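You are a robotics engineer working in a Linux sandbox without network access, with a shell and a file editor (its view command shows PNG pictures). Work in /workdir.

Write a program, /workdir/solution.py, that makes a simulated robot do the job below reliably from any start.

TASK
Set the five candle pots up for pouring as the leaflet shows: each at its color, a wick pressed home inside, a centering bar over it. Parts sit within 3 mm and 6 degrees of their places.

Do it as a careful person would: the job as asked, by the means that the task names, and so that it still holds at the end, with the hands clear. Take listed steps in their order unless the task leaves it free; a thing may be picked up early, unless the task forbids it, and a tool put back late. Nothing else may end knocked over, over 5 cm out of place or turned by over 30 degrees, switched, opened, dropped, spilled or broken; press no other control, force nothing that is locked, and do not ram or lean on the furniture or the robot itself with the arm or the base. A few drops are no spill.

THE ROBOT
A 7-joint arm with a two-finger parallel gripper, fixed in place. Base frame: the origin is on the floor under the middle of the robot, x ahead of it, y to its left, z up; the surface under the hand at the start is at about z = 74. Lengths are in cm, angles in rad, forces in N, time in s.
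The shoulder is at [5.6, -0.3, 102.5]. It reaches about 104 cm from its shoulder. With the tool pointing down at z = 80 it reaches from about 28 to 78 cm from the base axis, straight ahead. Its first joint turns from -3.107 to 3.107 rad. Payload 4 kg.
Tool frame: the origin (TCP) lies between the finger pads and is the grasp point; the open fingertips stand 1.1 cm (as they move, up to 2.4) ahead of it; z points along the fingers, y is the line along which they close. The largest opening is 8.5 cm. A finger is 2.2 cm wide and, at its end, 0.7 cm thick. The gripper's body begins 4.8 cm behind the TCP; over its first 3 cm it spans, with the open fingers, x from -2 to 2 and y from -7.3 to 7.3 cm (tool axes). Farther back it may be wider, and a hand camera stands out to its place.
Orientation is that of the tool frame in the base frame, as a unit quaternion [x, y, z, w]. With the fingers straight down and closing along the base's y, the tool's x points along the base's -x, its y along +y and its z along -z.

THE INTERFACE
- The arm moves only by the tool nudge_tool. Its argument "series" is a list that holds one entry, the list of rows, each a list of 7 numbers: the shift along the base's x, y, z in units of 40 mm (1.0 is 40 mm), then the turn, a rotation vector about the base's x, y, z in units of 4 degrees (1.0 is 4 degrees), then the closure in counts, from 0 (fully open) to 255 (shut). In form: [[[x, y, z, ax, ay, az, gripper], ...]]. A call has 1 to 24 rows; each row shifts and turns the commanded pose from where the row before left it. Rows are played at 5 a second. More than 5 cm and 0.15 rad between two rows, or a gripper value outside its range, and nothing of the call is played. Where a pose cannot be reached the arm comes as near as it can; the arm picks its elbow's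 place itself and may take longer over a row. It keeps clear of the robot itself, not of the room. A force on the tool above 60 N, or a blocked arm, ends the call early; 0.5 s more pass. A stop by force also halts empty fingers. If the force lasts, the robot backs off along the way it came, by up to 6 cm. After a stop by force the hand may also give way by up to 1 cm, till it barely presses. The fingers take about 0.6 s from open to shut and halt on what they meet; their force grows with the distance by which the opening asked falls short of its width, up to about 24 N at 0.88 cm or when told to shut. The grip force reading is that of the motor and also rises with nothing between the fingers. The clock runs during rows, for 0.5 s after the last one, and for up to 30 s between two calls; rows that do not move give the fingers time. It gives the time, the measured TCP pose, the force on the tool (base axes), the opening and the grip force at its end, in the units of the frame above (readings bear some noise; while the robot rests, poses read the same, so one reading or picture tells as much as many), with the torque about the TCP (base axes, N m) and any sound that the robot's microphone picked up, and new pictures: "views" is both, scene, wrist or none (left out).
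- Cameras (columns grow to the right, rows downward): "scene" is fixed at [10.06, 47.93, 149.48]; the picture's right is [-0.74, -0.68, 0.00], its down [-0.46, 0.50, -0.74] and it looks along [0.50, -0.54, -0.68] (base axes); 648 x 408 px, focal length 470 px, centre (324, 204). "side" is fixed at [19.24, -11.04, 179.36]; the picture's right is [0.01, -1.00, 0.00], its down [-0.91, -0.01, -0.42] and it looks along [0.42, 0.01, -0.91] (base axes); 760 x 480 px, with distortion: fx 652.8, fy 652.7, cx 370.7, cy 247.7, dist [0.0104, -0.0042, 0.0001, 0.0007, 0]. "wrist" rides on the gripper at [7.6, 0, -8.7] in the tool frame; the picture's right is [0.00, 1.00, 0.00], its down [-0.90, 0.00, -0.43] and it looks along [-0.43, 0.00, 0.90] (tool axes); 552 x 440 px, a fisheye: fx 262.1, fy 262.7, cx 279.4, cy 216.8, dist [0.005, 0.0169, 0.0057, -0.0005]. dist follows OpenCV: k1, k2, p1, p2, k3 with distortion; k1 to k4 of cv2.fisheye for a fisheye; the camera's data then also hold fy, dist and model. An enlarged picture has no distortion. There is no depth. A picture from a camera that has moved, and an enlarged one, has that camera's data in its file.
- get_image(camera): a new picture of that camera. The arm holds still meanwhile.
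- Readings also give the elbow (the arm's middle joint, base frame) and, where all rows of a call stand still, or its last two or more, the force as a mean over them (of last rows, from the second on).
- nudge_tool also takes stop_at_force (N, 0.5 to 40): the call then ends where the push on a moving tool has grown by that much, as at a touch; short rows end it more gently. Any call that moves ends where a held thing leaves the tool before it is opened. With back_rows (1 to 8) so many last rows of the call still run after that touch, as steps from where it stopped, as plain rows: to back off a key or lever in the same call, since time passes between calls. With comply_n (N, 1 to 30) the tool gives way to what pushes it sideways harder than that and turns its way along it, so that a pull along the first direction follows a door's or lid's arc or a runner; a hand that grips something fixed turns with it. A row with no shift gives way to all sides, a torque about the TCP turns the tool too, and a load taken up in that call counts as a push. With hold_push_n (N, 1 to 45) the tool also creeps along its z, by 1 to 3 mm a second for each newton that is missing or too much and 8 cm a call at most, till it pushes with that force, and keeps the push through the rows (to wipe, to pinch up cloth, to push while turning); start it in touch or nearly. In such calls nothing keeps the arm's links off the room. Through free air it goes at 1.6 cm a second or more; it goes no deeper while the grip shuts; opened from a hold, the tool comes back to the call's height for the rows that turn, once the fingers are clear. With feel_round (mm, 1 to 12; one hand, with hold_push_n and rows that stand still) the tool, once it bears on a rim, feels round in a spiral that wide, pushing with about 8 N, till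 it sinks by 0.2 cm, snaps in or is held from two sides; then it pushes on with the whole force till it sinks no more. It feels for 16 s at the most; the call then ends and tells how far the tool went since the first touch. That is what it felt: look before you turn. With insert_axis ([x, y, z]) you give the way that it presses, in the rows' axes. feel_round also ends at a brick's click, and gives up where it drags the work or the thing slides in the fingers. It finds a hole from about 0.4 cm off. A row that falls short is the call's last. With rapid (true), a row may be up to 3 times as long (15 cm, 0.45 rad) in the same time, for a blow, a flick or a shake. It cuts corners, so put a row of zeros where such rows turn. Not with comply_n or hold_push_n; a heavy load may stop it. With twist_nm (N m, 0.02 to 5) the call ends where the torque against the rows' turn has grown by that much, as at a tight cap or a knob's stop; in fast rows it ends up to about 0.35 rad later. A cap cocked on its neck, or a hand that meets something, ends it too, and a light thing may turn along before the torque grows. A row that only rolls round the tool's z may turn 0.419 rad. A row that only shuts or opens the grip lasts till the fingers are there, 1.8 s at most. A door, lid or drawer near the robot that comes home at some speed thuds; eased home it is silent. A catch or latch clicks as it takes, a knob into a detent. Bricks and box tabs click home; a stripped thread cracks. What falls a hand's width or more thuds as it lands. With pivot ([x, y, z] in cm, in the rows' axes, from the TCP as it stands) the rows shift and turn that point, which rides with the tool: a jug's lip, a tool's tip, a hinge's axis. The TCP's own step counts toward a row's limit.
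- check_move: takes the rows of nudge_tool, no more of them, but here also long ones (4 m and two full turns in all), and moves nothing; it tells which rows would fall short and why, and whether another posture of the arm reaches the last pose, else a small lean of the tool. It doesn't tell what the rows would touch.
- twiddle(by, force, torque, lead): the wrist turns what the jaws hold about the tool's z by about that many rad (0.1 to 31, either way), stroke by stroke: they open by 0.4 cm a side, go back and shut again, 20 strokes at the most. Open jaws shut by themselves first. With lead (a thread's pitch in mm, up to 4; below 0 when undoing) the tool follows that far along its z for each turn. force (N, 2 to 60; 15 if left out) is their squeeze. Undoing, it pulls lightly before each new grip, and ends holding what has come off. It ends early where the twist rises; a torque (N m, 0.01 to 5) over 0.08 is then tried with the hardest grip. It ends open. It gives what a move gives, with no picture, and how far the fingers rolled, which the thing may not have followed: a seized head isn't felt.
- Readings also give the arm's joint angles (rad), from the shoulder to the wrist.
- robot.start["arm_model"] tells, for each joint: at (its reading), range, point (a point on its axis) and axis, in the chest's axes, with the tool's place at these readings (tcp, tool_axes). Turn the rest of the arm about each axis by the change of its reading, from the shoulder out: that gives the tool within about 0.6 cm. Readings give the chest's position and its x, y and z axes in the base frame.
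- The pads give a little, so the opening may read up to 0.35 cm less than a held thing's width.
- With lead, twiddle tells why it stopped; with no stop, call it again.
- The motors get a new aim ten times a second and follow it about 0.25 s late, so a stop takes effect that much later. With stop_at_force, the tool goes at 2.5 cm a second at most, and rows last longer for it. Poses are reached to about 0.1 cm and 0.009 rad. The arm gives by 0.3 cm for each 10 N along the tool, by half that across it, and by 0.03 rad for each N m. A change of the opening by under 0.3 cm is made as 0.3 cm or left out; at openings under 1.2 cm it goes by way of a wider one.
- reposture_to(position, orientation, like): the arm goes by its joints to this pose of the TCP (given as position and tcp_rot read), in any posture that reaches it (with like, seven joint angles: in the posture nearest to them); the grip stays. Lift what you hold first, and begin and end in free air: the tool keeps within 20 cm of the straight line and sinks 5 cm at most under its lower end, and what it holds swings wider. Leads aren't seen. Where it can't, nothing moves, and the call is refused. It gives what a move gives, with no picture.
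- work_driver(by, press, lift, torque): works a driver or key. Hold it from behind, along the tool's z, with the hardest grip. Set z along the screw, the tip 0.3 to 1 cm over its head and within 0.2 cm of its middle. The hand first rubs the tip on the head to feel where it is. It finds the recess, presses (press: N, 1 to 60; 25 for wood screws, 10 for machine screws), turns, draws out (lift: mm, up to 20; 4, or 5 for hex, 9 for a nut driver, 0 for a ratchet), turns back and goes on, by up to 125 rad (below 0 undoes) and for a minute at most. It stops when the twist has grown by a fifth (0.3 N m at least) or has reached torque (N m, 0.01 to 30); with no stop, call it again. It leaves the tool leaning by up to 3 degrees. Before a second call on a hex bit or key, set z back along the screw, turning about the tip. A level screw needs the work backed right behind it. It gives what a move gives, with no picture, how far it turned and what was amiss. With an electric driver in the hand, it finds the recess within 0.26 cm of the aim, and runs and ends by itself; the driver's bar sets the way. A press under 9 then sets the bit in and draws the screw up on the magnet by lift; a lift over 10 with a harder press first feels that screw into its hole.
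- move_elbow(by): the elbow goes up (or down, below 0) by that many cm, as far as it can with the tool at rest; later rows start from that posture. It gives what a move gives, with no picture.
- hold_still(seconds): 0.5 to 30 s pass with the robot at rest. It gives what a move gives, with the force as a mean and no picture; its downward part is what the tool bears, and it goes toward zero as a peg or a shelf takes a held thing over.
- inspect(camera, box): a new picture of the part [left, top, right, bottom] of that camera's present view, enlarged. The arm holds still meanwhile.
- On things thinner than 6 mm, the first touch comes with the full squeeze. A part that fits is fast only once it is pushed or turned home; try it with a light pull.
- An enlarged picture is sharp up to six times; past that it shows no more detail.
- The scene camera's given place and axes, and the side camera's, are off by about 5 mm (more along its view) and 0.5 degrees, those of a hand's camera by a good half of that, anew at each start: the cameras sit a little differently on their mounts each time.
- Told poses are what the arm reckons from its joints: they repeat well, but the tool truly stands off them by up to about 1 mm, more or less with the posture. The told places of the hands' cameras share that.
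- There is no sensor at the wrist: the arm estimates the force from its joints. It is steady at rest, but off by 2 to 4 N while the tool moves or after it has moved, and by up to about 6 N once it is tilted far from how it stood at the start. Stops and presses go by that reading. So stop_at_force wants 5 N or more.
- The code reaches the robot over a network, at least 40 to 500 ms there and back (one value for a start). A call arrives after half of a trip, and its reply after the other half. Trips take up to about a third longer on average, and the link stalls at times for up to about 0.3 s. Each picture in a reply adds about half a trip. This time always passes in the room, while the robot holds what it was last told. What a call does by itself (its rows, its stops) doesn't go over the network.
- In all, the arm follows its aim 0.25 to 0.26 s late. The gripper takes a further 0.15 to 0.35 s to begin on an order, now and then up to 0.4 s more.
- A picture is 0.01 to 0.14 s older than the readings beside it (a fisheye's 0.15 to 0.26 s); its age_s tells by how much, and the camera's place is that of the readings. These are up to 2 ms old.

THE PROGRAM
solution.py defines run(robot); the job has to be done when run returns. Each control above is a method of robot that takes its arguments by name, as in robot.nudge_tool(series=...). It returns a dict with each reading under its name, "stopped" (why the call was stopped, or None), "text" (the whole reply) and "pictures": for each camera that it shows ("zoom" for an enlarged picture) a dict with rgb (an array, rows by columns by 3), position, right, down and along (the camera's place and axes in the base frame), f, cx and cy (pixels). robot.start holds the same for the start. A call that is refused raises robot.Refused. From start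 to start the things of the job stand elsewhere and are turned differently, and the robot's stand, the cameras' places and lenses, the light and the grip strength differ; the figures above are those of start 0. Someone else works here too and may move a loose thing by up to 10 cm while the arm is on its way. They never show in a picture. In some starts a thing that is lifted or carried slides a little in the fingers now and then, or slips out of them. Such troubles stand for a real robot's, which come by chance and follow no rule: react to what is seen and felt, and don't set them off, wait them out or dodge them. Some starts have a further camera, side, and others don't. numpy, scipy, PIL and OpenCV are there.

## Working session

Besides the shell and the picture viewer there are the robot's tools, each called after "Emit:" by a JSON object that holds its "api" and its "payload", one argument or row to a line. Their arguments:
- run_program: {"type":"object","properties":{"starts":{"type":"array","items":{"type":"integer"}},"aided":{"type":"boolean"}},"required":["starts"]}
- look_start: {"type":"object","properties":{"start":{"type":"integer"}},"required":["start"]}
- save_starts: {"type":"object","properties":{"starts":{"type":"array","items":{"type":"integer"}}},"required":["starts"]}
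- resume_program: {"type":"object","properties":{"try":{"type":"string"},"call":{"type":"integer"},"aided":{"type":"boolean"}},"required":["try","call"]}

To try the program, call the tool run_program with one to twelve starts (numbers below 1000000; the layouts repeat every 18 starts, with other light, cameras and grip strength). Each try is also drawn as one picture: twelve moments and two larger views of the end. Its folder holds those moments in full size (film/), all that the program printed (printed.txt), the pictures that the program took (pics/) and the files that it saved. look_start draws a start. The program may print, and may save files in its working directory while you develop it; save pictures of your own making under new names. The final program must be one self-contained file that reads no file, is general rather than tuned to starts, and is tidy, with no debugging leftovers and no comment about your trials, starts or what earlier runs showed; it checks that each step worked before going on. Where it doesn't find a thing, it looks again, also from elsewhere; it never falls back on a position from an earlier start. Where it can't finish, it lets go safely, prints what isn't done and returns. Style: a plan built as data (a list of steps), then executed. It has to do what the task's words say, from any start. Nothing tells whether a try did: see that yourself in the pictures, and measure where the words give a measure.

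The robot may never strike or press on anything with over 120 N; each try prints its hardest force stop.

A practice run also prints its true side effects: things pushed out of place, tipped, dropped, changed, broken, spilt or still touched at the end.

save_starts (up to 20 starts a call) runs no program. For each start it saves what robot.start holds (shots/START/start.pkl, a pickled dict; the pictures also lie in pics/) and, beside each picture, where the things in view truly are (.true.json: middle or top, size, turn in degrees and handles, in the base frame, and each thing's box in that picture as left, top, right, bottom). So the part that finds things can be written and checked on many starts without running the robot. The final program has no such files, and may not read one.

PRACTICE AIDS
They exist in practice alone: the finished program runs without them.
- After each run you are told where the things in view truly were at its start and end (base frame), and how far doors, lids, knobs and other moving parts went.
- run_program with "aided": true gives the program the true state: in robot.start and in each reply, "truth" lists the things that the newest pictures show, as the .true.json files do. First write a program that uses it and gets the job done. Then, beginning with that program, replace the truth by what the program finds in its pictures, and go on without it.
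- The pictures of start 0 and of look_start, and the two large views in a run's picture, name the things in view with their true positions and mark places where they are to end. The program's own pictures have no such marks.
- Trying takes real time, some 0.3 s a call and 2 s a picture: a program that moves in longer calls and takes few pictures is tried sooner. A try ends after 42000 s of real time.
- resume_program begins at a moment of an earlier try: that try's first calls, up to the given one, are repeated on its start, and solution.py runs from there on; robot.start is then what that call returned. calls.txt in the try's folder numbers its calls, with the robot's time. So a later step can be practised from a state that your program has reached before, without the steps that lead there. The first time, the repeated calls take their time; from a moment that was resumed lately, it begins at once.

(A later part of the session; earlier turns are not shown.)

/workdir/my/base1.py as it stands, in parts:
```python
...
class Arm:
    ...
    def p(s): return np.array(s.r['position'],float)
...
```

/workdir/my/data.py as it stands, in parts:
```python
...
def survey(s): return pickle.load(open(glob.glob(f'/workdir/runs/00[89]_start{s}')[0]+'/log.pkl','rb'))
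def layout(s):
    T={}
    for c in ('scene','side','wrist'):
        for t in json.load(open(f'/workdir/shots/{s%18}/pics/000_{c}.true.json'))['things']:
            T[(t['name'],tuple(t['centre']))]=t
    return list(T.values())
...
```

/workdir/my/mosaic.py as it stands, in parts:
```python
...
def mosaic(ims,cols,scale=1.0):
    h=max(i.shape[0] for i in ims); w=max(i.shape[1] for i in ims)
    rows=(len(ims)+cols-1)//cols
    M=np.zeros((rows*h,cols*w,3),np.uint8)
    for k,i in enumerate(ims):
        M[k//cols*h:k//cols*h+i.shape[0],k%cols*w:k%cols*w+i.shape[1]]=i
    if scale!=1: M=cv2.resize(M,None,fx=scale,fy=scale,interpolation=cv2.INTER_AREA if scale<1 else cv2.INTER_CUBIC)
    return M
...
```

```bash
cd /workdir && cat my/base1.py my/data.py my/show.py my/mosaic.py && cat solution.py && cat my/ba0.py
```

```text
import numpy as np, pickle, os, cv2
from scipy.spatial.transform import Rotation as Rot
from scipy.optimize import least_squares
def hand(psi, tilt=0.0, toward=0.0):
    c,s=np.cos(psi),np.sin(psi)
    R=np.array([[c,s,0],[s,-c,0],[0,0,-1.0]])
    ax=np.array([np.sin(toward),-np.cos(toward),0.0])
    return Rot.from_rotvec(ax*tilt).as_matrix()@R
def proj(pic,P):
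    d=np.asarray(P,float)-pic['position']
    x,y,z=d@pic['right'],d@pic['down'],d@pic['along']
    if pic.get('model')=='fisheye':
        r=np.hypot(x,y)+1e-9; t=np.arctan2(r,z); k=pic['dist']; t2=t*t
        s=t*(1+t2*(k[0]+t2*(k[1]+t2*(k[2]+t2*k[3]))))/r
        return np.stack([pic['cx']+pic['f']*x*s,pic['cy']+pic['fy']*y*s],-1)
    return np.stack([pic['cx']+pic['f']*x/z,pic['cy']+pic['f']*y/z],-1)
class Arm:
    def __init__(s,robot):
        s.robot=robot; s.r=robot.start; s.grip=0; s.log=[]
        s.cp=s.p; s.cR=s.R
        w=robot.start['pictures']['wrist']; s.w0=w
        s.ct=s.R.T@(w['position']-s.p); s.cr=s.R.T@np.stack([w['right'],w['down'],w['along']],1)
        s.truth=robot.start.get('truth')
    @property
    def p(s): return np.array(s.r['position'],float)
    @property
    def R(s): return Rot.from_quat(s.r['tcp_rot']).as_matrix()
    def take(s,r,tag=''):
        if 'position' in r: s.r=r
        if tag: print(tag,{k:v for k,v in r.items() if k not in('text','pictures','truth','chest position','chest axes','elbow','joint angles',"joints allow a turn about the tool's z of",'mean force') and v is not None})
        return r
    def repost(s,p,R,like):
        s.take(s.robot.reposture_to(position=[float(v) for v in p],orientation=[float(v) for v in Rot.from_matrix(R).as_quat()],like=like))
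        s.cp=np.array(p,float); s.cR=R
    def sync(s):
        s.cp=s.p
    def go(s,p=None,R=None,grip=None,step=4.0,hold=0,tag='',**kw):
        p=s.cp if p is None else np.array(p,float); R=s.cR if R is None else R
        if grip is not None: s.grip=grip
        d=p-s.cp; w=Rot.from_matrix(R@s.cR.T).as_rotvec()
        n=int(max(1,np.ceil(np.linalg.norm(d)/step),np.ceil(np.linalg.norm(w)/0.14)))
        rows=[[*(d/n/4),*(np.degrees(w)/n/4),s.grip]]*n+[[0]*6+[s.grip]]*hold
        rows=[[float(v) for v in r] for r in rows]
        s.cp=p; s.cR=R
        for i in range(0,len(rows),24):
            r=s.take(s.robot.nudge_tool(series=[rows[i:i+24]],**kw),tag)
            if r['stopped']: print('STOPPED',r['stopped']); s.cp=s.p; break
        if np.linalg.norm(s.p-s.cp)>0.2: print('   off',np.round(s.p-p,2))
        return r
    def wrist(s):
        A=s.R@s.cr
        return dict(s.w0,position=s.p+s.R@s.ct,right=A[:,0],down=A[:,1],along=A[:,2])
    def zoom(s,P,half,tag='',cam='wrist'):
        w=s.wrist() if cam=='wrist' else s.robot.start['pictures'][cam]
        u,v=proj(w,P); h=half*w['f']/np.linalg.norm(np.array(P)-w['position'])
        H,W=w['rgb'].shape[:2]
        return s.pic(cam,[max(0,u-h*W/H),max(0,v-h),min(W,u+h*W/H),min(H,v+h)],tag)
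    def pic(s,cam='wrist',box=None,tag=''):
        r=s.robot.get_image(camera=cam) if box is None else s.robot.inspect(camera=cam,box=[float(b) for b in box])
        p=r['pictures']['zoom' if box is not None else cam]
        s.log.append(dict(tag=tag,cam=cam,box=box,pic=p,read={k:v for k,v in s.r.items() if k!='pictures'},truth=r.get('truth')))
        s.truth=r.get('truth')
        return p
    def save(s):
        pickle.dump(s.log,open('log.pkl','wb'))
def things(truth,name):
    return [t for t in truth if name in t['name']]
import sys,glob,pickle,cv2,json,numpy as np
sys.path.insert(0,'/workdir/my')
from mosaic import mosaic
def load_src(parts=None):
    ns={'__name__':'sol'}
    import types
    m=types.ModuleType('sol'); sys.modules['sol']=m
    for f in sorted(glob.glob('/workdir/src/p*.py')):
        exec(compile(open(f).read(),f,'exec'),m.__dict__)
    return m
def survey(s): return pickle.load(open(glob.glob(f'/workdir/runs/00[89]_start{s}')[0]+'/log.pkl','rb'))
def layout(s):
    T={}
    for c in ('scene','side','wrist'):
        for t in json.load(open(f'/workdir/shots/{s%18}/pics/000_{c}.true.json'))['things']:
            T[(t['name'],tuple(t['centre']))]=t
    return list(T.values())
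np.set_printoptions(precision=3,suppress=True,linewidth=170)
import pickle,sys,cv2,numpy as np,re
sys.path.insert(0,'/workdir/my')
from mosaic import mosaic
run=sys.argv[1]; pat=sys.argv[2]; cols=int(sys.argv[3]); sc=float(sys.argv[4])
L=pickle.load(open(run+'/log.pkl','rb'))
ims=[]
for i,e in enumerate(L):
    if re.search(pat,f"{i}:{e['tag']}"):
        im=cv2.cvtColor(e['pic']['rgb'],cv2.COLOR_RGB2BGR).copy()
        cv2.putText(im,f"{i} {e['tag']}",(5,22),0,0.7,(0,0,255),2)
        ims.append(im)
cv2.imwrite('/workdir/my/a.png',mosaic(ims,cols,sc))
import cv2,numpy as np,sys
def mosaic(ims,cols,scale=1.0):
    h=max(i.shape[0] for i in ims); w=max(i.shape[1] for i in ims)
    rows=(len(ims)+cols-1)//cols
    M=np.zeros((rows*h,cols*w,3),np.uint8)
    for k,i in enumerate(ims):
        M[k//cols*h:k//cols*h+i.shape[0],k%cols*w:k%cols*w+i.shape[1]]=i
    if scale!=1: M=cv2.resize(M,None,fx=scale,fy=scale,interpolation=cv2.INTER_AREA if scale<1 else cv2.INTER_CUBIC)
    return M
if __name__=='__main__':
    out=sys.argv[1]; cols=int(sys.argv[2]); sc=float(sys.argv[3])
    cv2.imwrite(out,mosaic([cv2.imread(f) for f in sys.argv[4:]],cols,sc))
import numpy as np, pickle, os, cv2
from scipy.spatial.transform import Rotation as Rot
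from scipy.optimize import least_squares
def hand(psi, tilt=0.0, toward=0.0):
    c,s=np.cos(psi),np.sin(psi)
    R=np.array([[c,s,0],[s,-c,0],[0,0,-1.0]])
    ax=np.array([np.sin(toward),-np.cos(toward),0.0])
    return Rot.from_rotvec(ax*tilt).as_matrix()@R
def proj(pic,P):
    d=np.asarray(P,float)-pic['position']
    x,y,z=d@pic['right'],d@pic['down'],d@pic['along']
    if pic.get('model')=='fisheye':
        r=np.hypot(x,y)+1e-9; t=np.arctan2(r,z); k=pic['dist']; t2=t*t
        s=t*(1+t2*(k[0]+t2*(k[1]+t2*(k[2]+t2*k[3]))))/r
        return np.stack([pic['cx']+pic['f']*x*s,pic['cy']+pic['fy']*y*s],-1)
    return np.stack([pic['cx']+pic['f']*x/z,pic['cy']+pic['f']*y/z],-1)
class Arm:
    def __init__(s,robot):
        s.robot=robot; s.r=robot.start; s.grip=0; s.log=[]
        s.cp=s.p; s.cR=s.R
        w=robot.start['pictures']['wrist']; s.w0=w
        s.ct=s.R.T@(w['position']-s.p); s.cr=s.R.T@np.stack([w['right'],w['down'],w['along']],1)
        s.truth=robot.start.get('truth')
    @property
    def p(s): return np.array(s.r['position'],float)
    @property
    def R(s): return Rot.from_quat(s.r['tcp_rot']).as_matrix()
    def take(s,r,tag=''):
        if 'position' in r: s.r=r
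        if tag: print(tag,{k:v for k,v in r.items() if k not in('text','pictures','truth','chest position','chest axes','elbow','joint angles',"joints allow a turn about the tool's z of",'mean force') and v is not None})
        return r
    def repost(s,p,R,like):
        s.take(s.robot.reposture_to(position=[float(v) for v in p],orientation=[float(v) for v in Rot.from_matrix(R).as_quat()],like=like))
        s.cp=np.array(p,float); s.cR=R
    def sync(s):
        s.cp=s.p
    def go(s,p=None,R=None,grip=None,step=4.0,hold=0,tag='',**kw):
        p=s.cp if p is None else np.array(p,float); R=s.cR if R is None else R
        if grip is not None: s.grip=grip
        d=p-s.cp; w=Rot.from_matrix(R@s.cR.T).as_rotvec()
        n=int(max(1,np.ceil(np.linalg.norm(d)/step),np.ceil(np.linalg.norm(w)/0.14)))
        rows=[[*(d/n/4),*(np.degrees(w)/n/4),s.grip]]*n+[[0]*6+[s.grip]]*hold
        rows=[[float(v) for v in r] for r in rows]
        s.cp=p; s.cR=R
        for i in range(0,len(rows),24):
            r=s.take(s.robot.nudge_tool(series=[rows[i:i+24]],**kw),tag)
            if r['stopped']: print('STOPPED',r['stopped']); s.cp=s.p; break
        if np.linalg.norm(s.p-s.cp)>0.2: print('   off',np.round(s.p-p,2))
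        return r
    def wrist(s):
        A=s.R@s.cr
        return dict(s.w0,position=s.p+s.R@s.ct,right=A[:,0],down=A[:,1],along=A[:,2])
    def zoom(s,P,half,tag='',cam='wrist'):
        w=s.wrist() if cam=='wrist' else s.robot.start['pictures'][cam]
        u,v=proj(w,P); h=half*w['f']/np.linalg.norm(np.array(P)-w['position'])
        H,W=w['rgb'].shape[:2]
        return s.pic(cam,[max(0,u-h*W/H),max(0,v-h),min(W,u+h*W/H),min(H,v+h)],tag)
    def pic(s,cam='wrist',box=None,tag=''):
        r=s.robot.get_image(camera=cam) if box is None else s.robot.inspect(camera=cam,box=[float(b) for b in box])
        p=r['pictures']['zoom' if box is not None else cam]
        s.log.append(dict(tag=tag,cam=cam,box=box,pic=p,read={k:v for k,v in s.r.items() if k!='pictures'},truth=r.get('truth')))
        s.truth=r.get('truth')
        return p
    def save(s):
        pickle.dump(s.log,open('log.pkl','wb'))
def things(truth,name):
    return [t for t in truth if name in t['name']]
SH=np.array([6,0,102.5])
def like(p,R):
    w=p-30.95*R[:,2]-SH; r=np.hypot(w[0],w[1]); d=np.linalg.norm(w); az=np.arctan2(w[1],w[0])
    q4=np.arccos(np.clip((d*d-42.08**2-31.43**2)/(2*42.08*31.43),-1,1))
    q2=np.arctan2(r,w[2])-np.arctan2(31.43*np.sin(q4),42.08+31.43*np.cos(q4))
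    psi=np.arctan2(R[1,0],R[0,0])
    return [float(v) for v in (az,q2,0,q4,0,np.pi-q2-q4,(psi-az+np.pi)%(2*np.pi)-np.pi)]
def run(robot):
    a=Arm(robot); T=robot.start['truth']
    first=True
    for az,rad,tilt in [(0,48,0),(0.6,48,0),(0.6,66,.35),(0,66,.35),(-.6,66,.35),(-.6,48,0)]:
        p=np.array([6+rad*np.cos(az),rad*np.sin(az),105]); R=hand(az,tilt,az)
        if first: a.repost(p,R,like(p,R)); first=False; a.go(hold=1)
        else: a.go(p,R,hold=1)
        a.pic(tag='survey')
    a.save()
import sys; sys.path.insert(0,'my')
from v0 import *
np.set_printoptions(precision=3,suppress=True,linewidth=160)
L=pickle.load(open('runs/005_start0/log.pkl','rb'))
def model(b,m):
    x,y,z,yaw=b; pitch,lw,lh,lo,rs,zs=m
    P=[];N=[];kind=[]
    for i in range(-2,3):
        for s in(-1,1):
            for t in np.linspace(-.85,.85,14): P.append([-lo+s*lh/2,i*pitch+t*lw/2,0]);N.append([s,0,0]);kind.append(0)
            for t in np.linspace(-.6,.6,7): P.append([-lo+t*lh/2,i*pitch+s*lw/2,0]);N.append([0,s,0]);kind.append(0)
        for a in np.arange(0,6.28,0.2): P.append([rs*np.cos(a),i*pitch+rs*np.sin(a),zs]);N.append([np.cos(a),np.sin(a),0]);kind.append(1)
    R=Rot.from_rotvec([0,0,yaw]).as_matrix()
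    return np.array(P)@R.T+[x,y,z],np.array(N,float)@R.T,np.array(kind)
for sel in (['boardz','boardzz'],['board']):
  V=[View(e['pic']) for e in L if e['tag'] in sel]
  x=np.r_[59.4,-7.9,76,0,8.4,5.2,1.6,4.15,2.87,0,np.zeros(6)]
  for reach in (0.6,0.3,0.15,0.15):
    obs=[]
    P,N,kind=model(x[:4],x[4:10])
    for v in V:
        v.set(x[10:])
        uv,n,w,ok,sc=find_edges(v,P[kind==0],N[kind==0],reach,-1)
        uv2,n2,w2,ok2,sc2=find_edges(v,P[kind==1],N[kind==1],min(reach,0.2),1)
        far=((P[kind==1]-v.o)*N[kind==1]).sum(1)>2
        obs.append((np.r_[uv,uv2],np.r_[n,n2],np.r_[ok&(w>4),ok2&(w2>3)&far&(reach<0.5)],np.r_[sc,sc2]))
    idx=np.r_[np.where(kind==0)[0],np.where(kind==1)[0]]
    def res(x,split=False):
        P,N,_=model(x[:4],x[4:10]); P=P[idx]
        r=[(((v.set(x[10:]).project(P)-uv)*n).sum(1)/sc)[ok] for v,(uv,n,ok,sc) in zip(V,obs)]
        return r if split else np.concatenate(r+[x[9:10]*10])
    x=least_squares(res,x,loss='cauchy',f_scale=0.03).x
  print(x[:4],x[4:10],x[10:13],np.degrees(x[13:]))
  print(np.array([np.median(abs(r)) for r in res(x,True)]))
  # per view board position
  for v,(uv,n,ok,sc) in zip(V,obs):
    f=lambda b:(((v.project(model(np.r_[b,x[3]],x[4:10])[0][idx])-uv)*n).sum(1)/sc)[ok]
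    print(least_squares(f,x[:3],loss='cauchy',f_scale=0.03).x-x[:3],ok.sum())
```

View /workdir/start0/pics/000_scene.png

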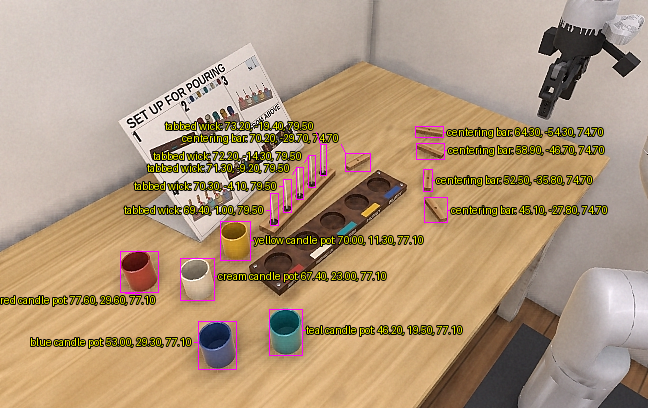

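```bash
cd /workdir && python my/show.py runs/008_start20 survey 3 1.0 && python - <<'E'
import sys; sys.path.insert(0,'my')
from data import *
for t in layout(20): print(t)
L=survey(20); print({k:(v if k!='rgb' else v.shape) for k,v in L[0]['pic'].items()}); print(L[0]['read'].keys()); print(L[0]['read']['text'])
E
```

```text
{'name': 'red candle pot', 'centre': [82.4, 33.2, 77.1], 'size': [5.6, 5.6, 6.2], 'yaw': 41.0, 'tilt': 0, 'foot_top_z': [74.0, 80.2], 'box': [491, 291, 526, 330]}
{'name': 'centering bar', 'centre': [48.8, -13.0, 74.7], 'size': [7.6, 1.8, 1.4], 'yaw': -105.0, 'tilt': 0, 'foot_top_z': [74.0, 75.4], 'box': [355, 160, 403, 186]}
{'name': 'cream candle pot', 'centre': [72.6, 26.8, 77.1], 'size': [5.6, 5.6, 6.2], 'yaw': -80.0, 'tilt': 0, 'foot_top_z': [74.0, 80.2], 'box': [491, 264, 527, 305]}
{'name': 'centering bar', 'centre': [64.9, -30.4, 74.7], 'size': [7.6, 1.8, 1.4], 'yaw': 70.0, 'tilt': 0, 'foot_top_z': [74.0, 75.4], 'box': [243, 251, 289, 274]}
{'name': 'teal candle pot', 'centre': [60.4, 21.6, 77.1], 'size': [5.6, 5.6, 6.2], 'yaw': 91.0, 'tilt': 0, 'foot_top_z': [74.0, 80.2], 'box': [497, 222, 534, 262]}
{'name': 'centering bar', 'centre': [76.8, -33.2, 74.7], 'size': [7.6, 1.8, 1.4], 'yaw': -37.0, 'tilt': 0, 'foot_top_z': [74.0, 75.4], 'box': [239, 296, 269, 325]}
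{'name': 'yellow candle pot', 'centre': [72.2, 15.4, 77.1], 'size': [5.6, 5.6, 6.2], 'yaw': -60.0, 'tilt': 0, 'foot_top_z': [74.0, 80.2], 'box': [457, 267, 497, 310]}
{'name': 'centering bar', 'centre': [42.5, -38.7, 74.7], 'size': [7.6, 1.8, 1.4], 'yaw': -23.0, 'tilt': 0, 'foot_top_z': [74.0, 75.4], 'box': [191, 102, 221, 158]}
{'name': 'blue candle pot', 'centre': [46.0, 25.3, 77.1], 'size': [5.6, 5.6, 6.2], 'yaw': -17.0, 'tilt': 0, 'foot_top_z': [74.0, 80.2], 'box': [527, 157, 568, 196]}
{'name': 'centering bar', 'centre': [56.6, -38.1, 74.7], 'size': [7.6, 1.8, 1.4], 'yaw': 86.0, 'tilt': 0, 'foot_top_z': [74.0, 75.4], 'box': [193, 212, 240, 228]}
{'name': 'tabbed wick', 'centre': [73.5, 2.6, 79.5], 'size': [2.0, 2.0, 9.5], 'yaw': -105.0, 'tilt': 0, 'foot_top_z': [74.8, 84.3], 'box': [419, 287, 446, 321]}
{'name': 'tabbed wick', 'centre': [72.2, -2.4, 79.5], 'size': [2.0, 2.0, 9.5], 'yaw': -105.0, 'tilt': 0, 'foot_top_z': [74.8, 84.3]}
{'name': 'tabbed wick', 'centre': [70.8, -7.4, 79.5], 'size': [2.0, 2.0, 9.5], 'yaw': -105.0, 'tilt': 0, 'foot_top_z': [74.8, 84.3]}
{'name': 'tabbed wick', 'centre': [69.5, -12.4, 79.5], 'size': [2.0, 2.0, 9.5], 'yaw': -105.0, 'tilt': 0, 'foot_top_z': [74.8, 84.3]}
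{'name': 'tabbed wick', 'centre': [68.1, -17.4, 79.5], 'size': [2.0, 2.0, 9.5], 'yaw': -105.0, 'tilt': 0, 'foot_top_z': [74.8, 84.3], 'box': [332, 274, 352, 316]}
{'name': 'wick stand', 'centre': [70.8, -7.4, 74.8], 'size': [26.0, 4.4, 1.6], 'yaw': -105.0, 'tilt': 0, 'foot_top_z': [74.0, 75.6], 'box': [320, 256, 443, 312]}
{'position': array([ 61.7 ,   0.05, 113.64]), 'right': array([ 0.001, -1.   , -0.003]), 'down': array([-0.902, -0.002,  0.431]), 'along': array([-0.431,  0.002, -0.902]), 'f': 262.1, 'cx': 279.4, 'cy': 216.8, 'fy': 262.7, 'dist': array([ 0.005,  0.017,  0.006, -0.001]), 'model': 'fisheye', 'age_s': 0.23, 'rgb': (440, 552, 3)}
dict_keys(['stopped', 'text', 'time_s', 'position', 'tcp_rot', 'force', 'mean force', 'moment', 'width', 'finger_force', 'joint angles', 'elbow', "joints allow a turn about the tool's z of", 'chest position', 'chest axes', 'truth'])
time_s: 8.9
position: [53.99, 0.03, 105.02]
tcp_rot: [1.0, 0.001, 0.0, -0.002]
force: [0.4, 1.8, -0.3]
mean force: [0.35, 1.85, -0.33]
moment: [-0.24, -0.2, -0.04]
width: 8.53
finger_force: 0.1
joint angles: [-0.021, 0.415, -0.028, 1.316, 0.009, 1.41, -0.003]
elbow: [23.01, -0.91, 141.01]
joints allow a turn about the tool's z of: [3.316, -3.84]
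chest position: [-0.01, -0.0, 102.48]
chest axes: [[1.0, 0.0, 0.0], [0.0, 1.0, 0.0], [0.0, 0.0, 1.0]]
```

View /workdir/my/a.png

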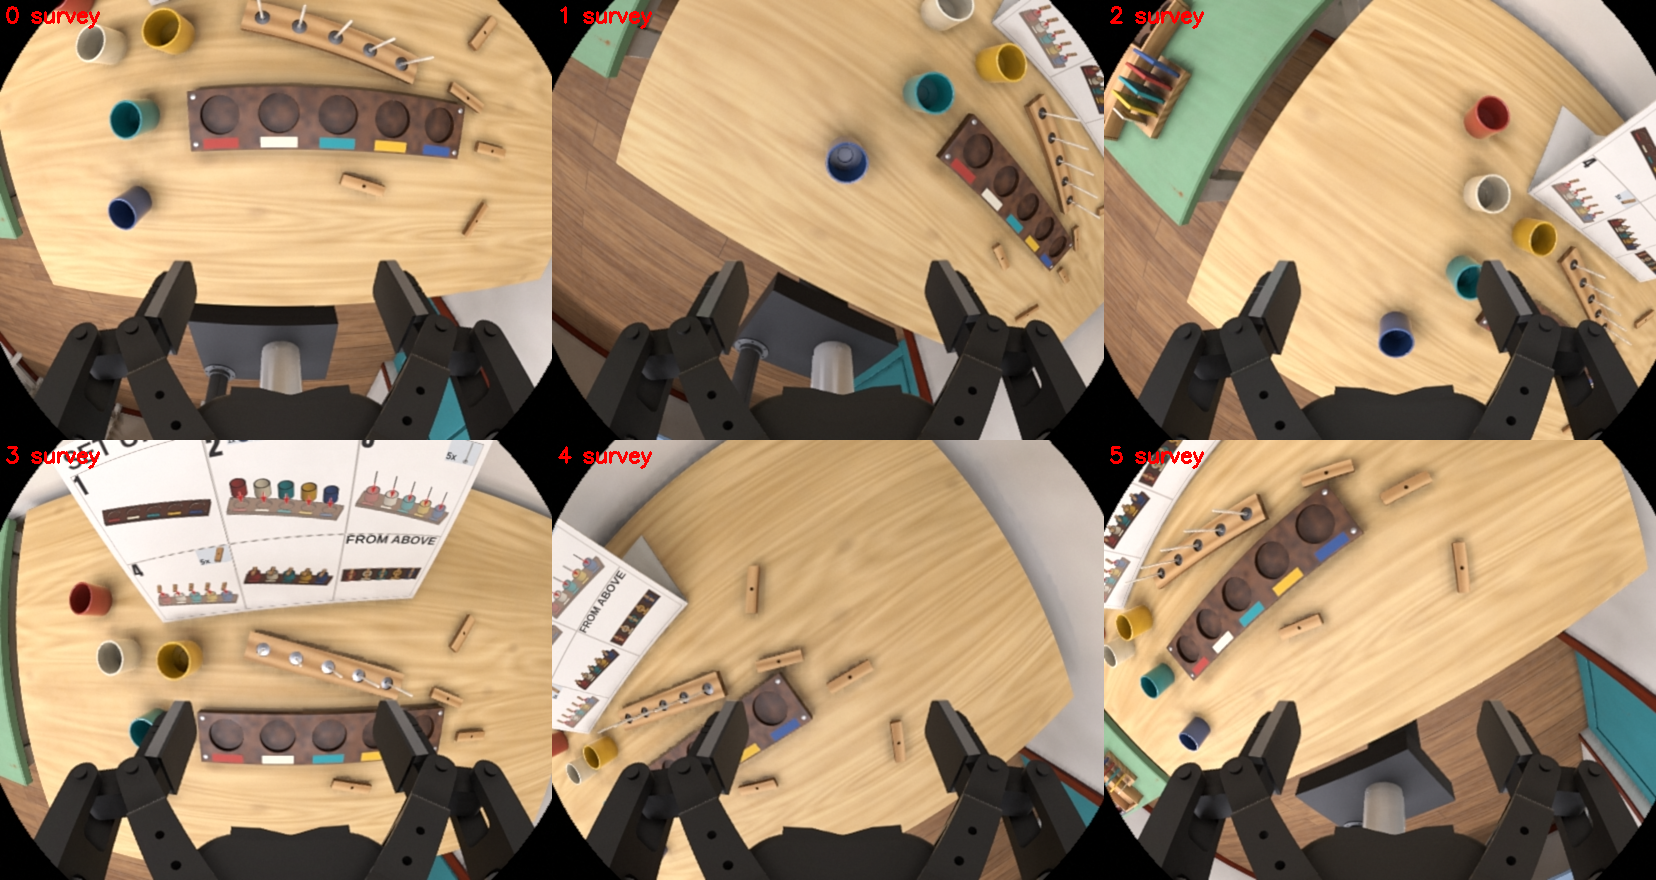

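```bash
cd /workdir && python - <<'E'
import pickle
for r in ('005_start0','006_start0','007_start0'):
    L=pickle.load(open(f'runs/{r}/log.pkl','rb'))
    print(r,[(i,e['tag']) for i,e in enumerate(L)])
E
python my/show.py runs/006_start0 . 5 0.62; cp my/a.png my/b.png; python my/show.py runs/005_start0 . 6 0.52
```

```text
005_start0 [(0, 'board'), (1, 'boardz'), (2, 'boardzz'), (3, 'board'), (4, 'boardz'), (5, 'boardzz'), (6, 'board'), (7, 'boardz'), (8, 'boardzz'), (9, 'board'), (10, 'boardz'), (11, 'boardzz'), (12, 'board'), (13, 'boardz'), (14, 'boardzz'), (15, 'board'), (16, 'boardz'), (17, 'boardzz'), (18, 'board'), (19, 'boardz'), (20, 'boardzz'), (21, 'red candle pot'), (22, 'cream candle pot'), (23, 'teal candle pot'), (24, 'yellow candle pot'), (25, 'blue candle pot'), (26, 'wick'), (27, 'wickz'), (28, 'wickzz'), (29, 'wickzz'), (30, 'bar'), (31, 'bar')]
006_start0 [(0, 'heldpot'), (1, 'heldpot'), (2, 'hoverpot'), (3, 'hoverpot'), (4, 'setpot'), (5, 'setpot'), (6, 'atwick'), (7, 'heldwick'), (8, 'heldwick'), (9, 'hoverwick'), (10, 'inwick'), (11, 'press'), (12, 'press'), (13, 'press'), (14, 'press'), (15, 'press'), (16, 'press'), (17, 'press'), (18, 'press'), (19, 'setwick'), (20, 'heldbar'), (21, 'hoverbar'), (22, 'setbar'), (23, 'setbar')]
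007_start0 [(0, 'side'), (1, 'side'), (2, 'side'), (3, 'hand'), (4, 'hand'), (5, 'hand')]
```

View /workdir/my/b.png

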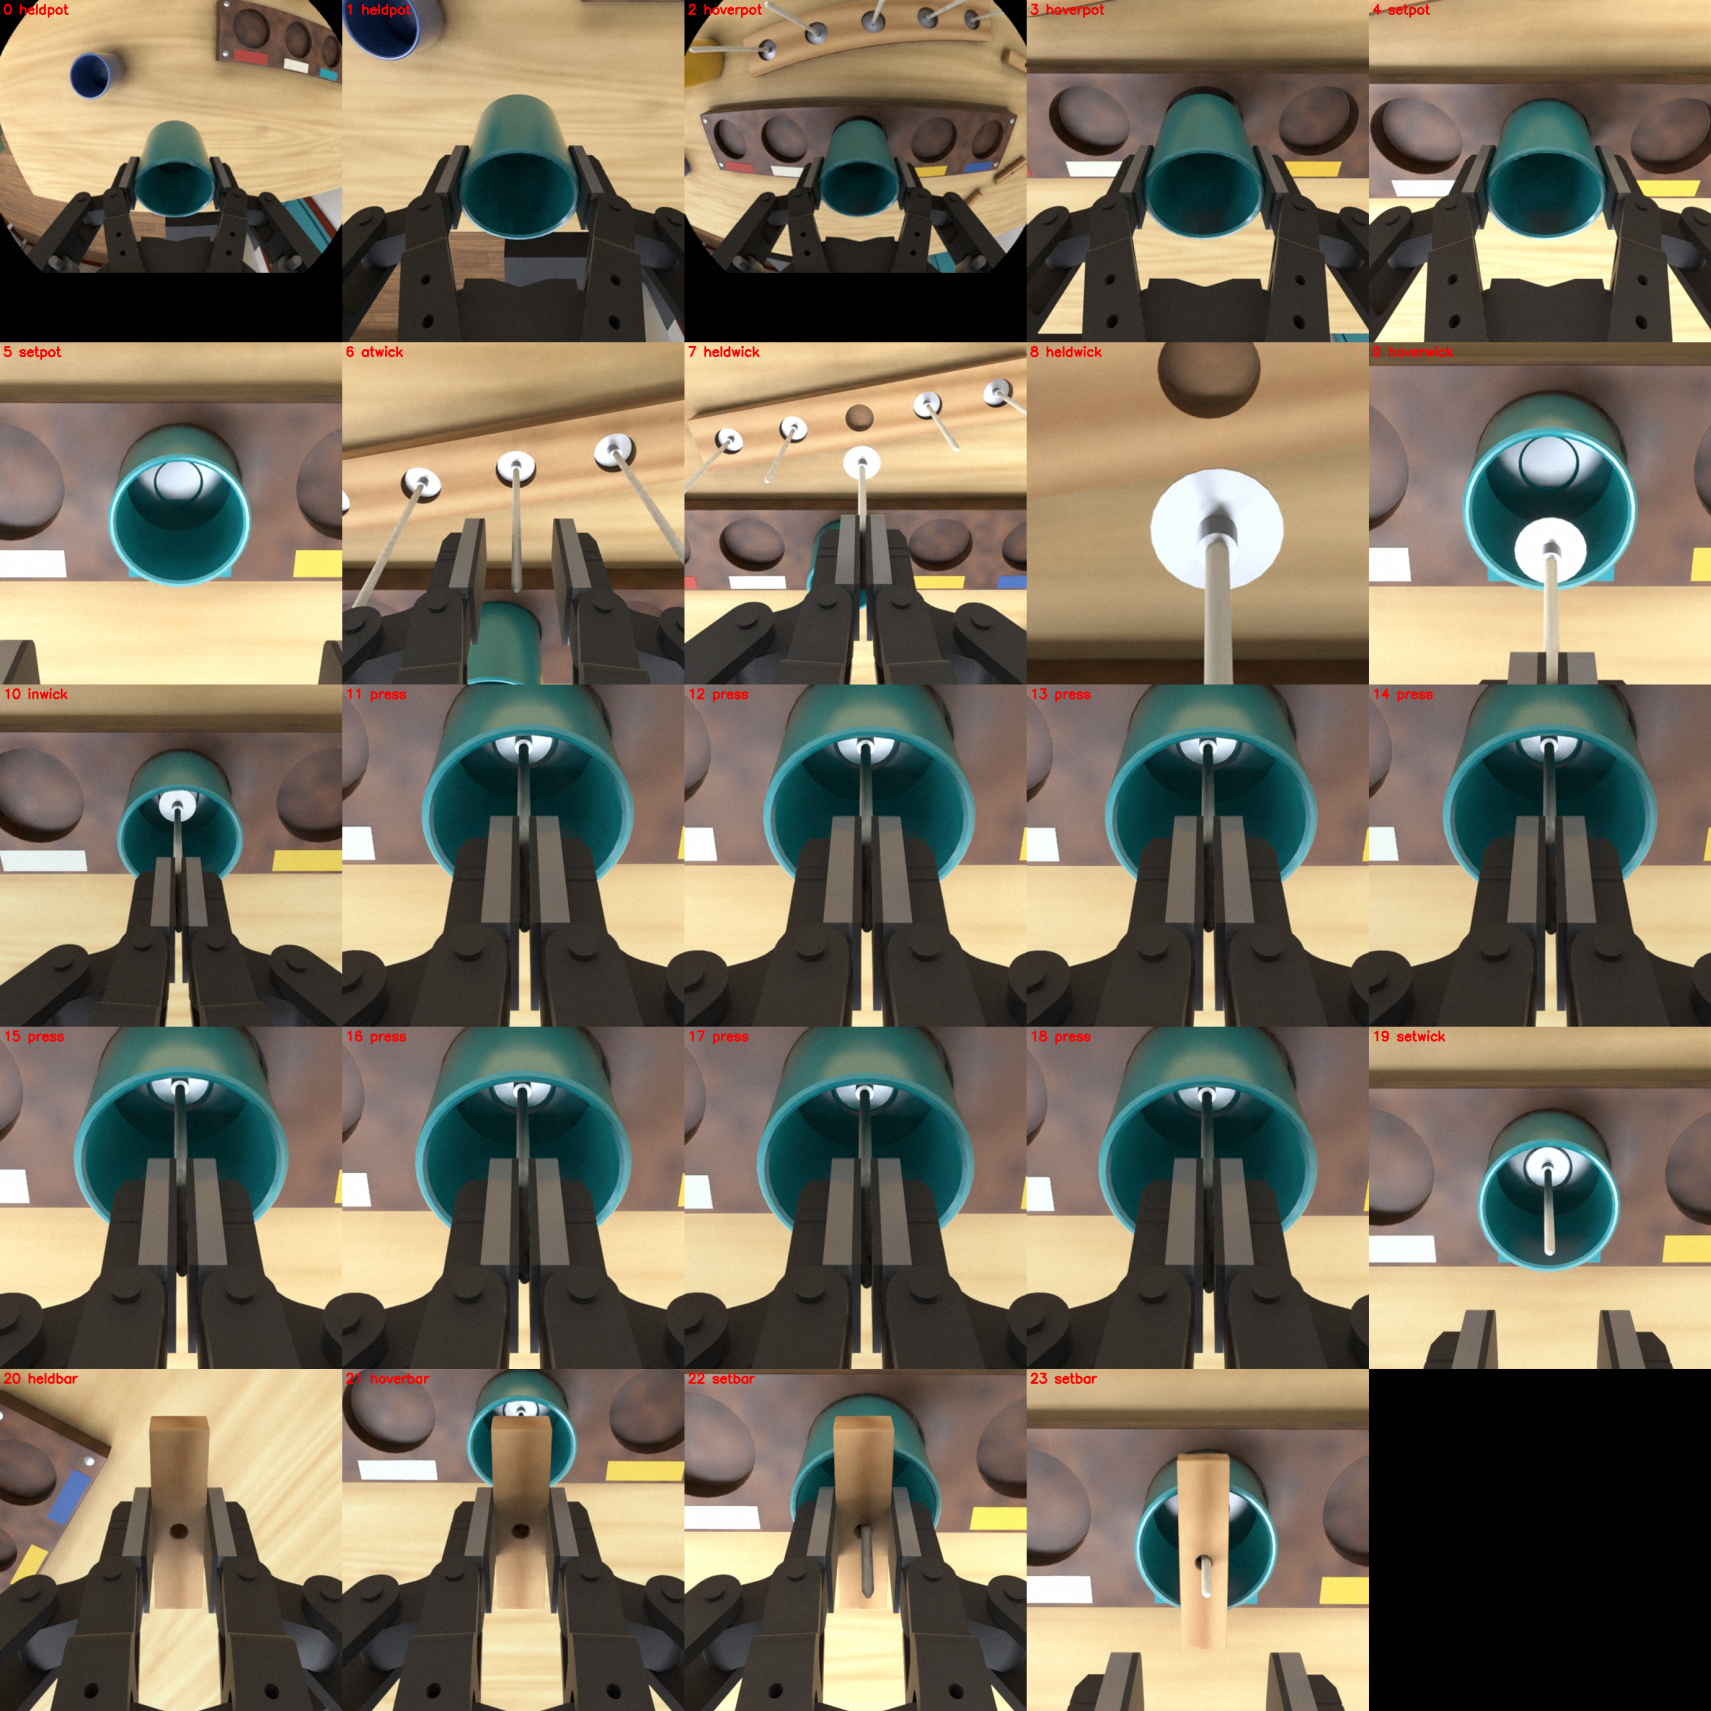

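View /workdir/my/a.png

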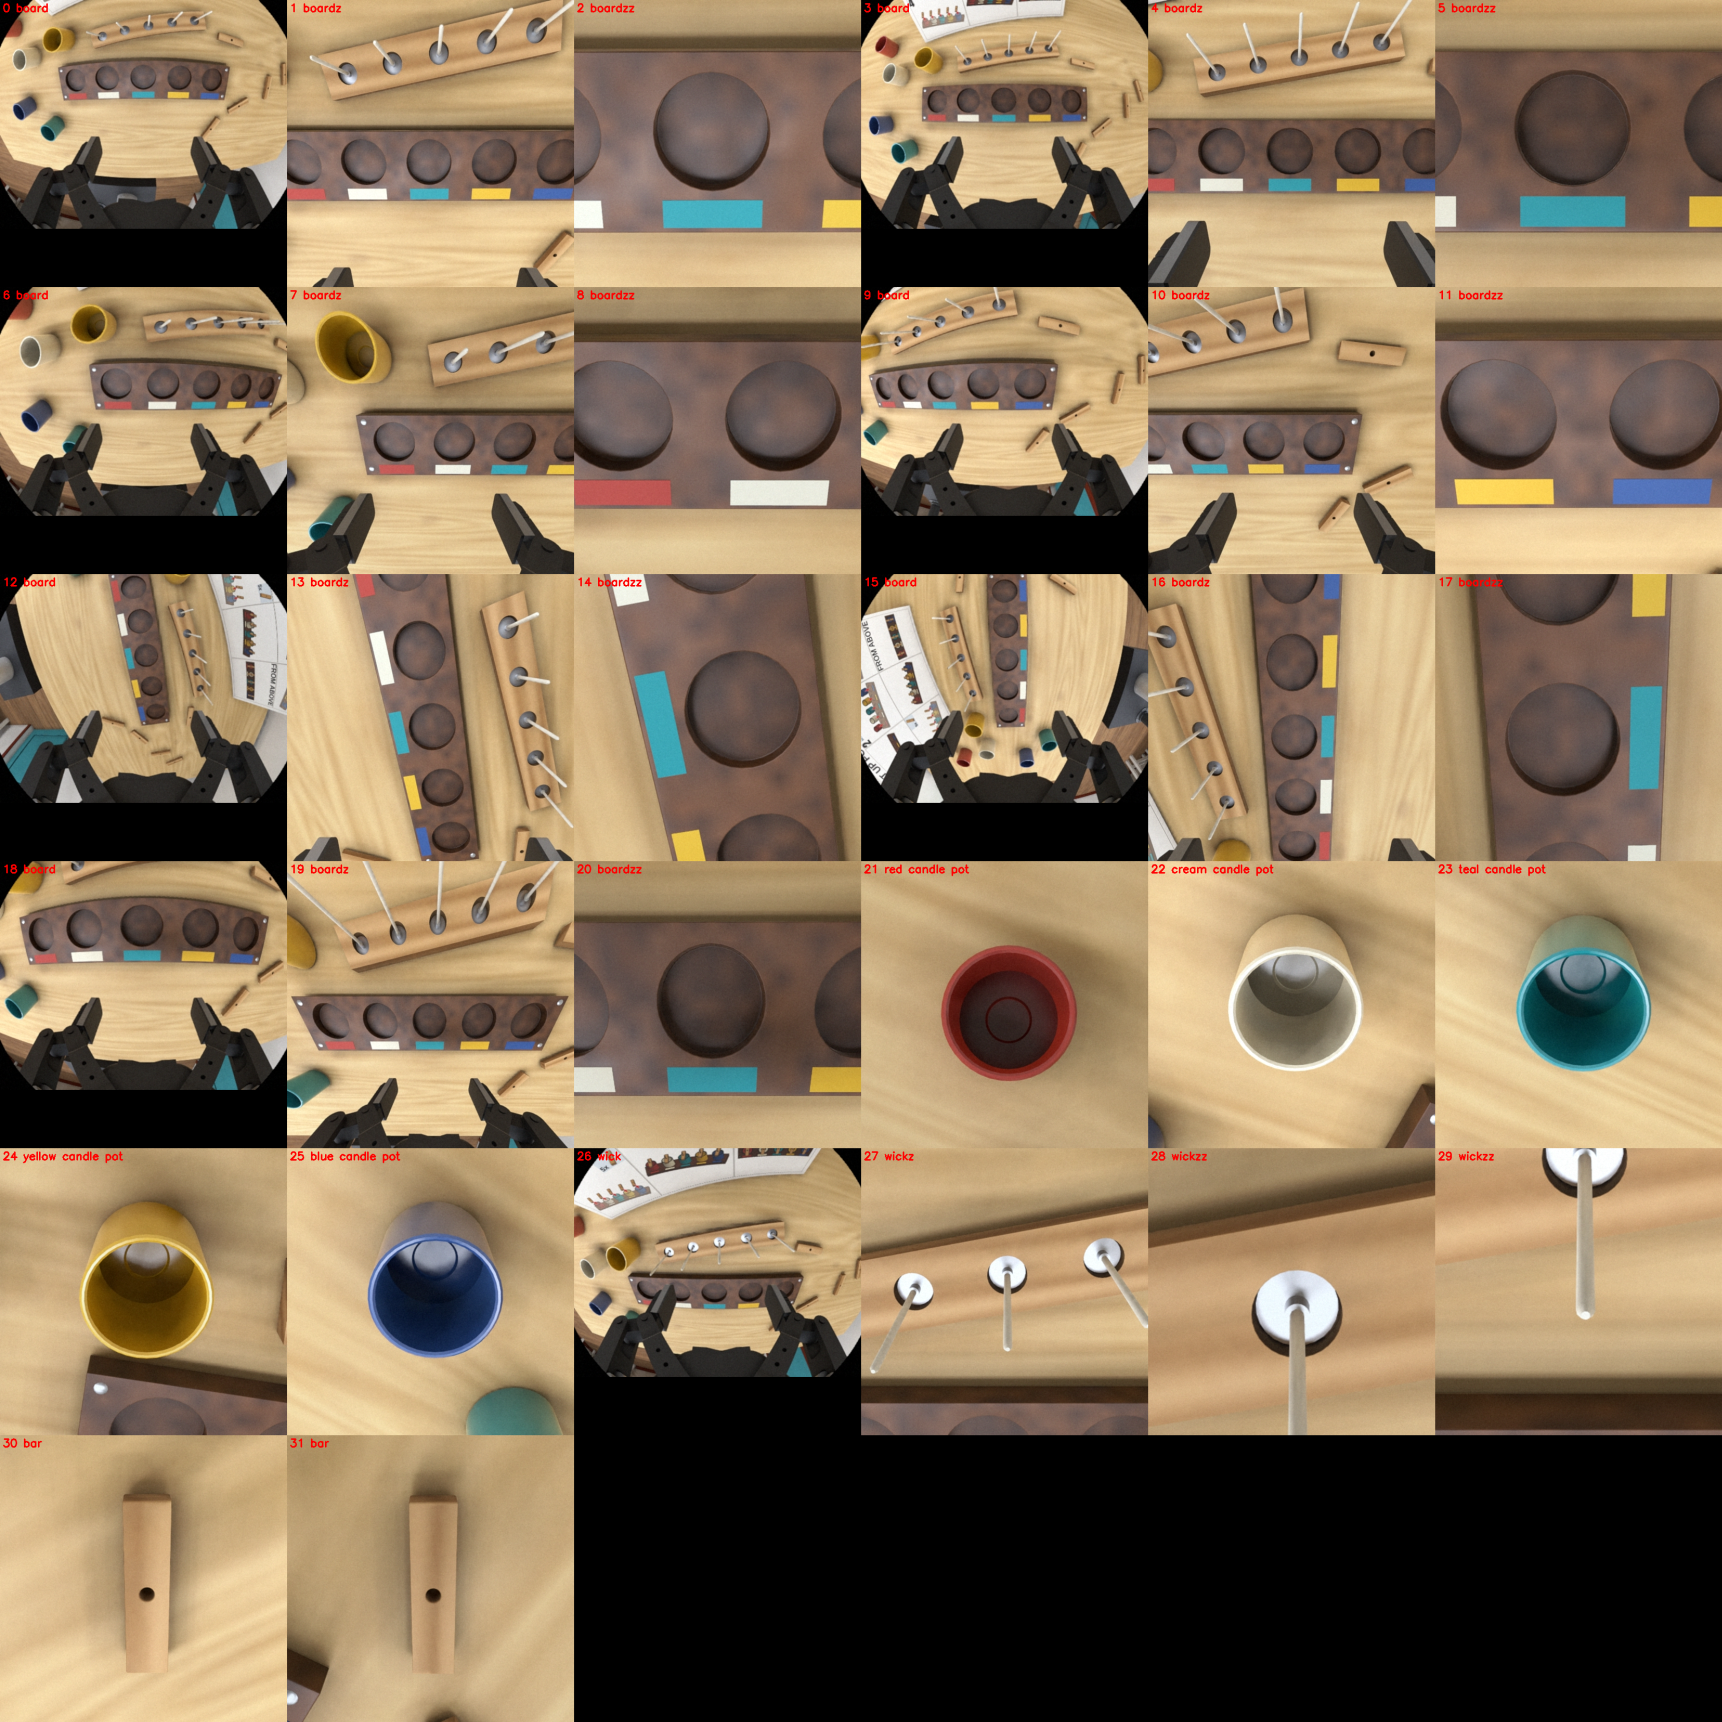

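```bash
cd /workdir && python - <<'E'
import sys; sys.path.insert(0,'my')
from data import *
a=cv2.imread('shots/0/pics/000_scene.png'); b=cv2.imread('shots/0/pics/000_side.png')
a=cv2.resize(a[20:260,100:340],None,fx=3.5,fy=3.5,interpolation=cv2.INTER_CUBIC); b=cv2.resize(b,None,fx=1.5,fy=1.5,interpolation=cv2.INTER_CUBIC)
cv2.imwrite('my/a.png',mosaic([a,b],2))
print(a.shape,b.shape)
E
```

```text
(840, 840, 3) (720, 1140, 3)
```

View /workdir/my/a.png

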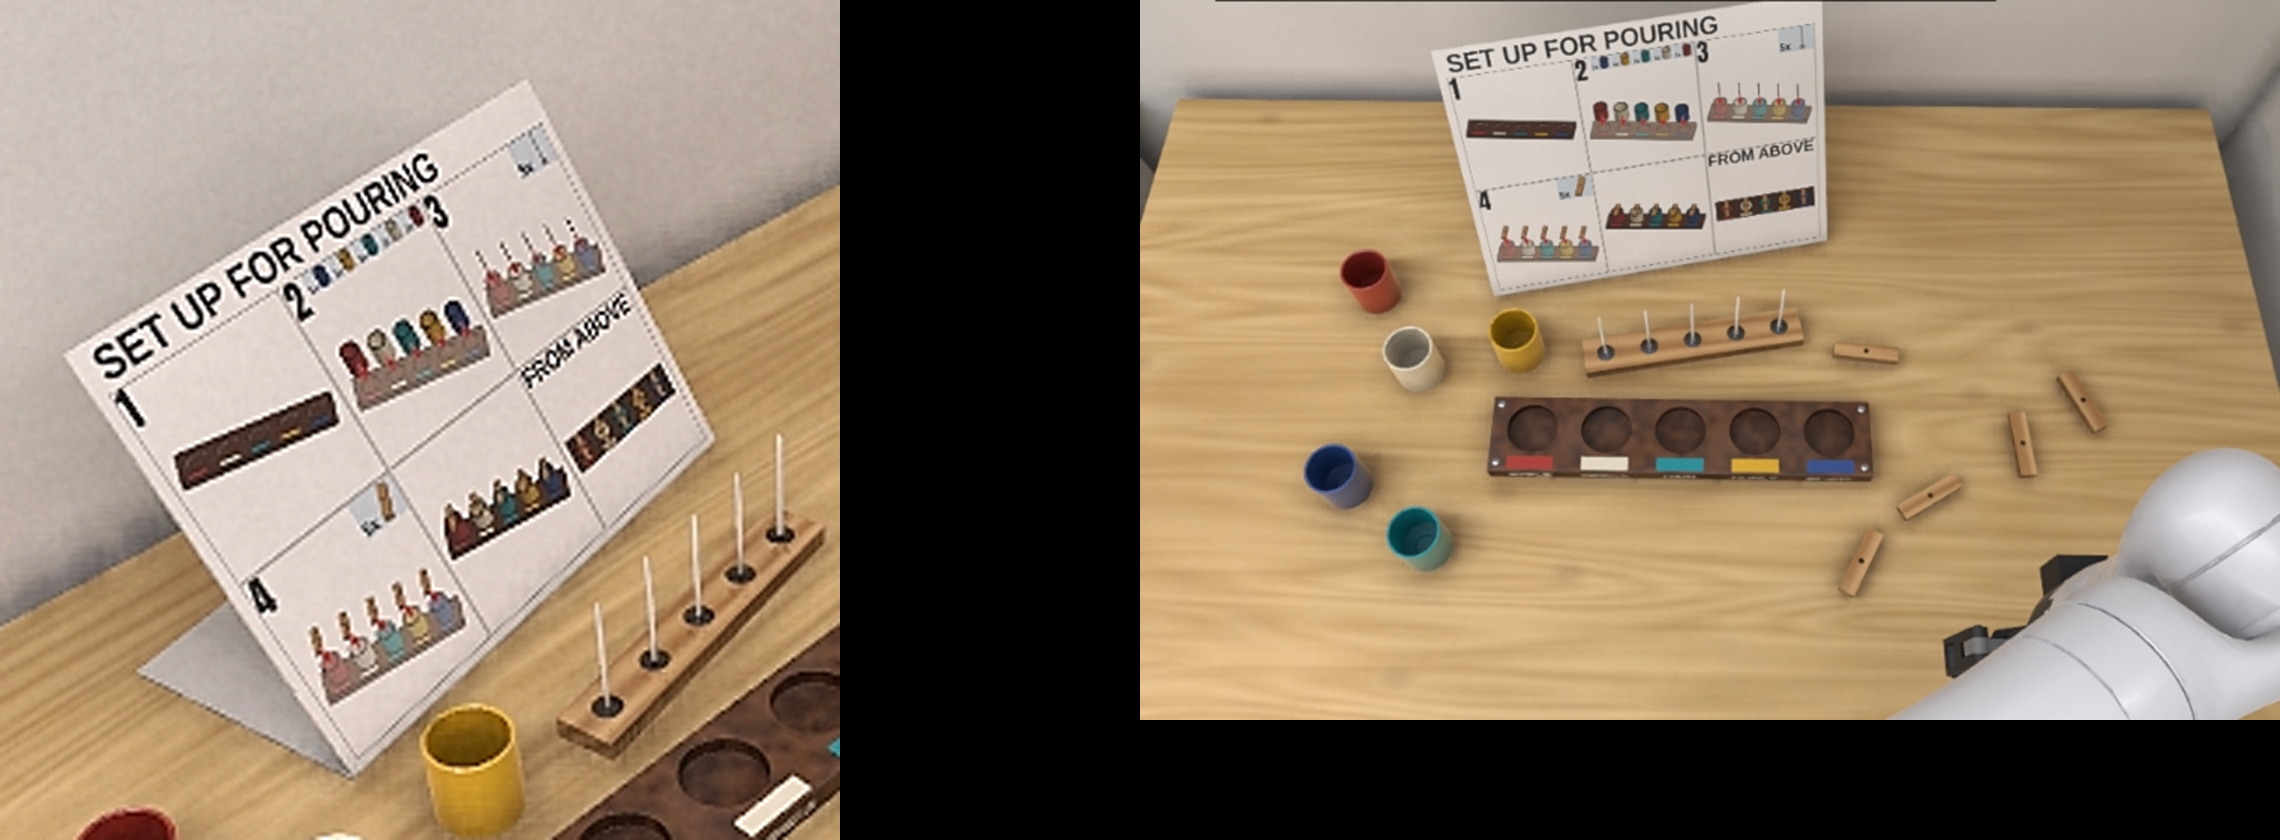

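```bash
cd /workdir && python - <<'E'
import sys; sys.path.insert(0,'my')
from data import *
S=pickle.load(open('shots/0/start.pkl','rb'))['pictures']
def ray(p,u,v):
    d=p['right']*(u-p['cx'])/p['f']+p['down']*(v-p['cy'])/p['f']+p['along']; return np.array(p['position']),d/np.linalg.norm(d)
def tri(rs):
    A=sum(np.eye(3)-np.outer(d,d) for o,d in rs); b=sum((np.eye(3)-np.outer(d,d))@o for o,d in rs); return np.linalg.solve(A,b)
P=[]
for (a,b),(c,d) in [((65,355),(1432,51)),((527,79),(1822,-2)),((714,438),(1827,240)),((352,776),(1495,296))]:
    P.append(tri([ray(S['scene'],100+a/3.5,20+b/3.5),ray(S['side'],(c-1140)/1.5,d/1.5)])); print(P[-1])
print(np.linalg.norm(P[0]-P[1]),np.linalg.norm(P[2]-P[3]),np.linalg.norm(P[0]-P[3]),np.arccos((P[0]-P[3])[2]/np.linalg.norm(P[0]-P[3])))
o,d=ray(S['scene'],100+138/3.5,20+671/3.5); print(o+d*(74-o[2])/d[2])
for u,v in [(1180,100),(2210,110),(1140,235),(2280,380)]:
    o,d=ray(S['side'],(u-1140)/1.5,v/1.5); print(o+d*(74-o[2])/d[2])
E
```

```text
[92.2   17.583 99.869]
[100.685 -23.605  99.681]
[ 86.217 -26.721  73.762]
[77.645 14.489 73.684]
42.053101549471016 42.091958289339 30.11817878977674 0.5167411242378825
[95.386 18.458 74.   ]
[107.435  60.379  74.   ]
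[107.781 -79.218  74.   ]
[85.843 60.362 74.   ]
[ 67.751 -79.265  74.   ]
```

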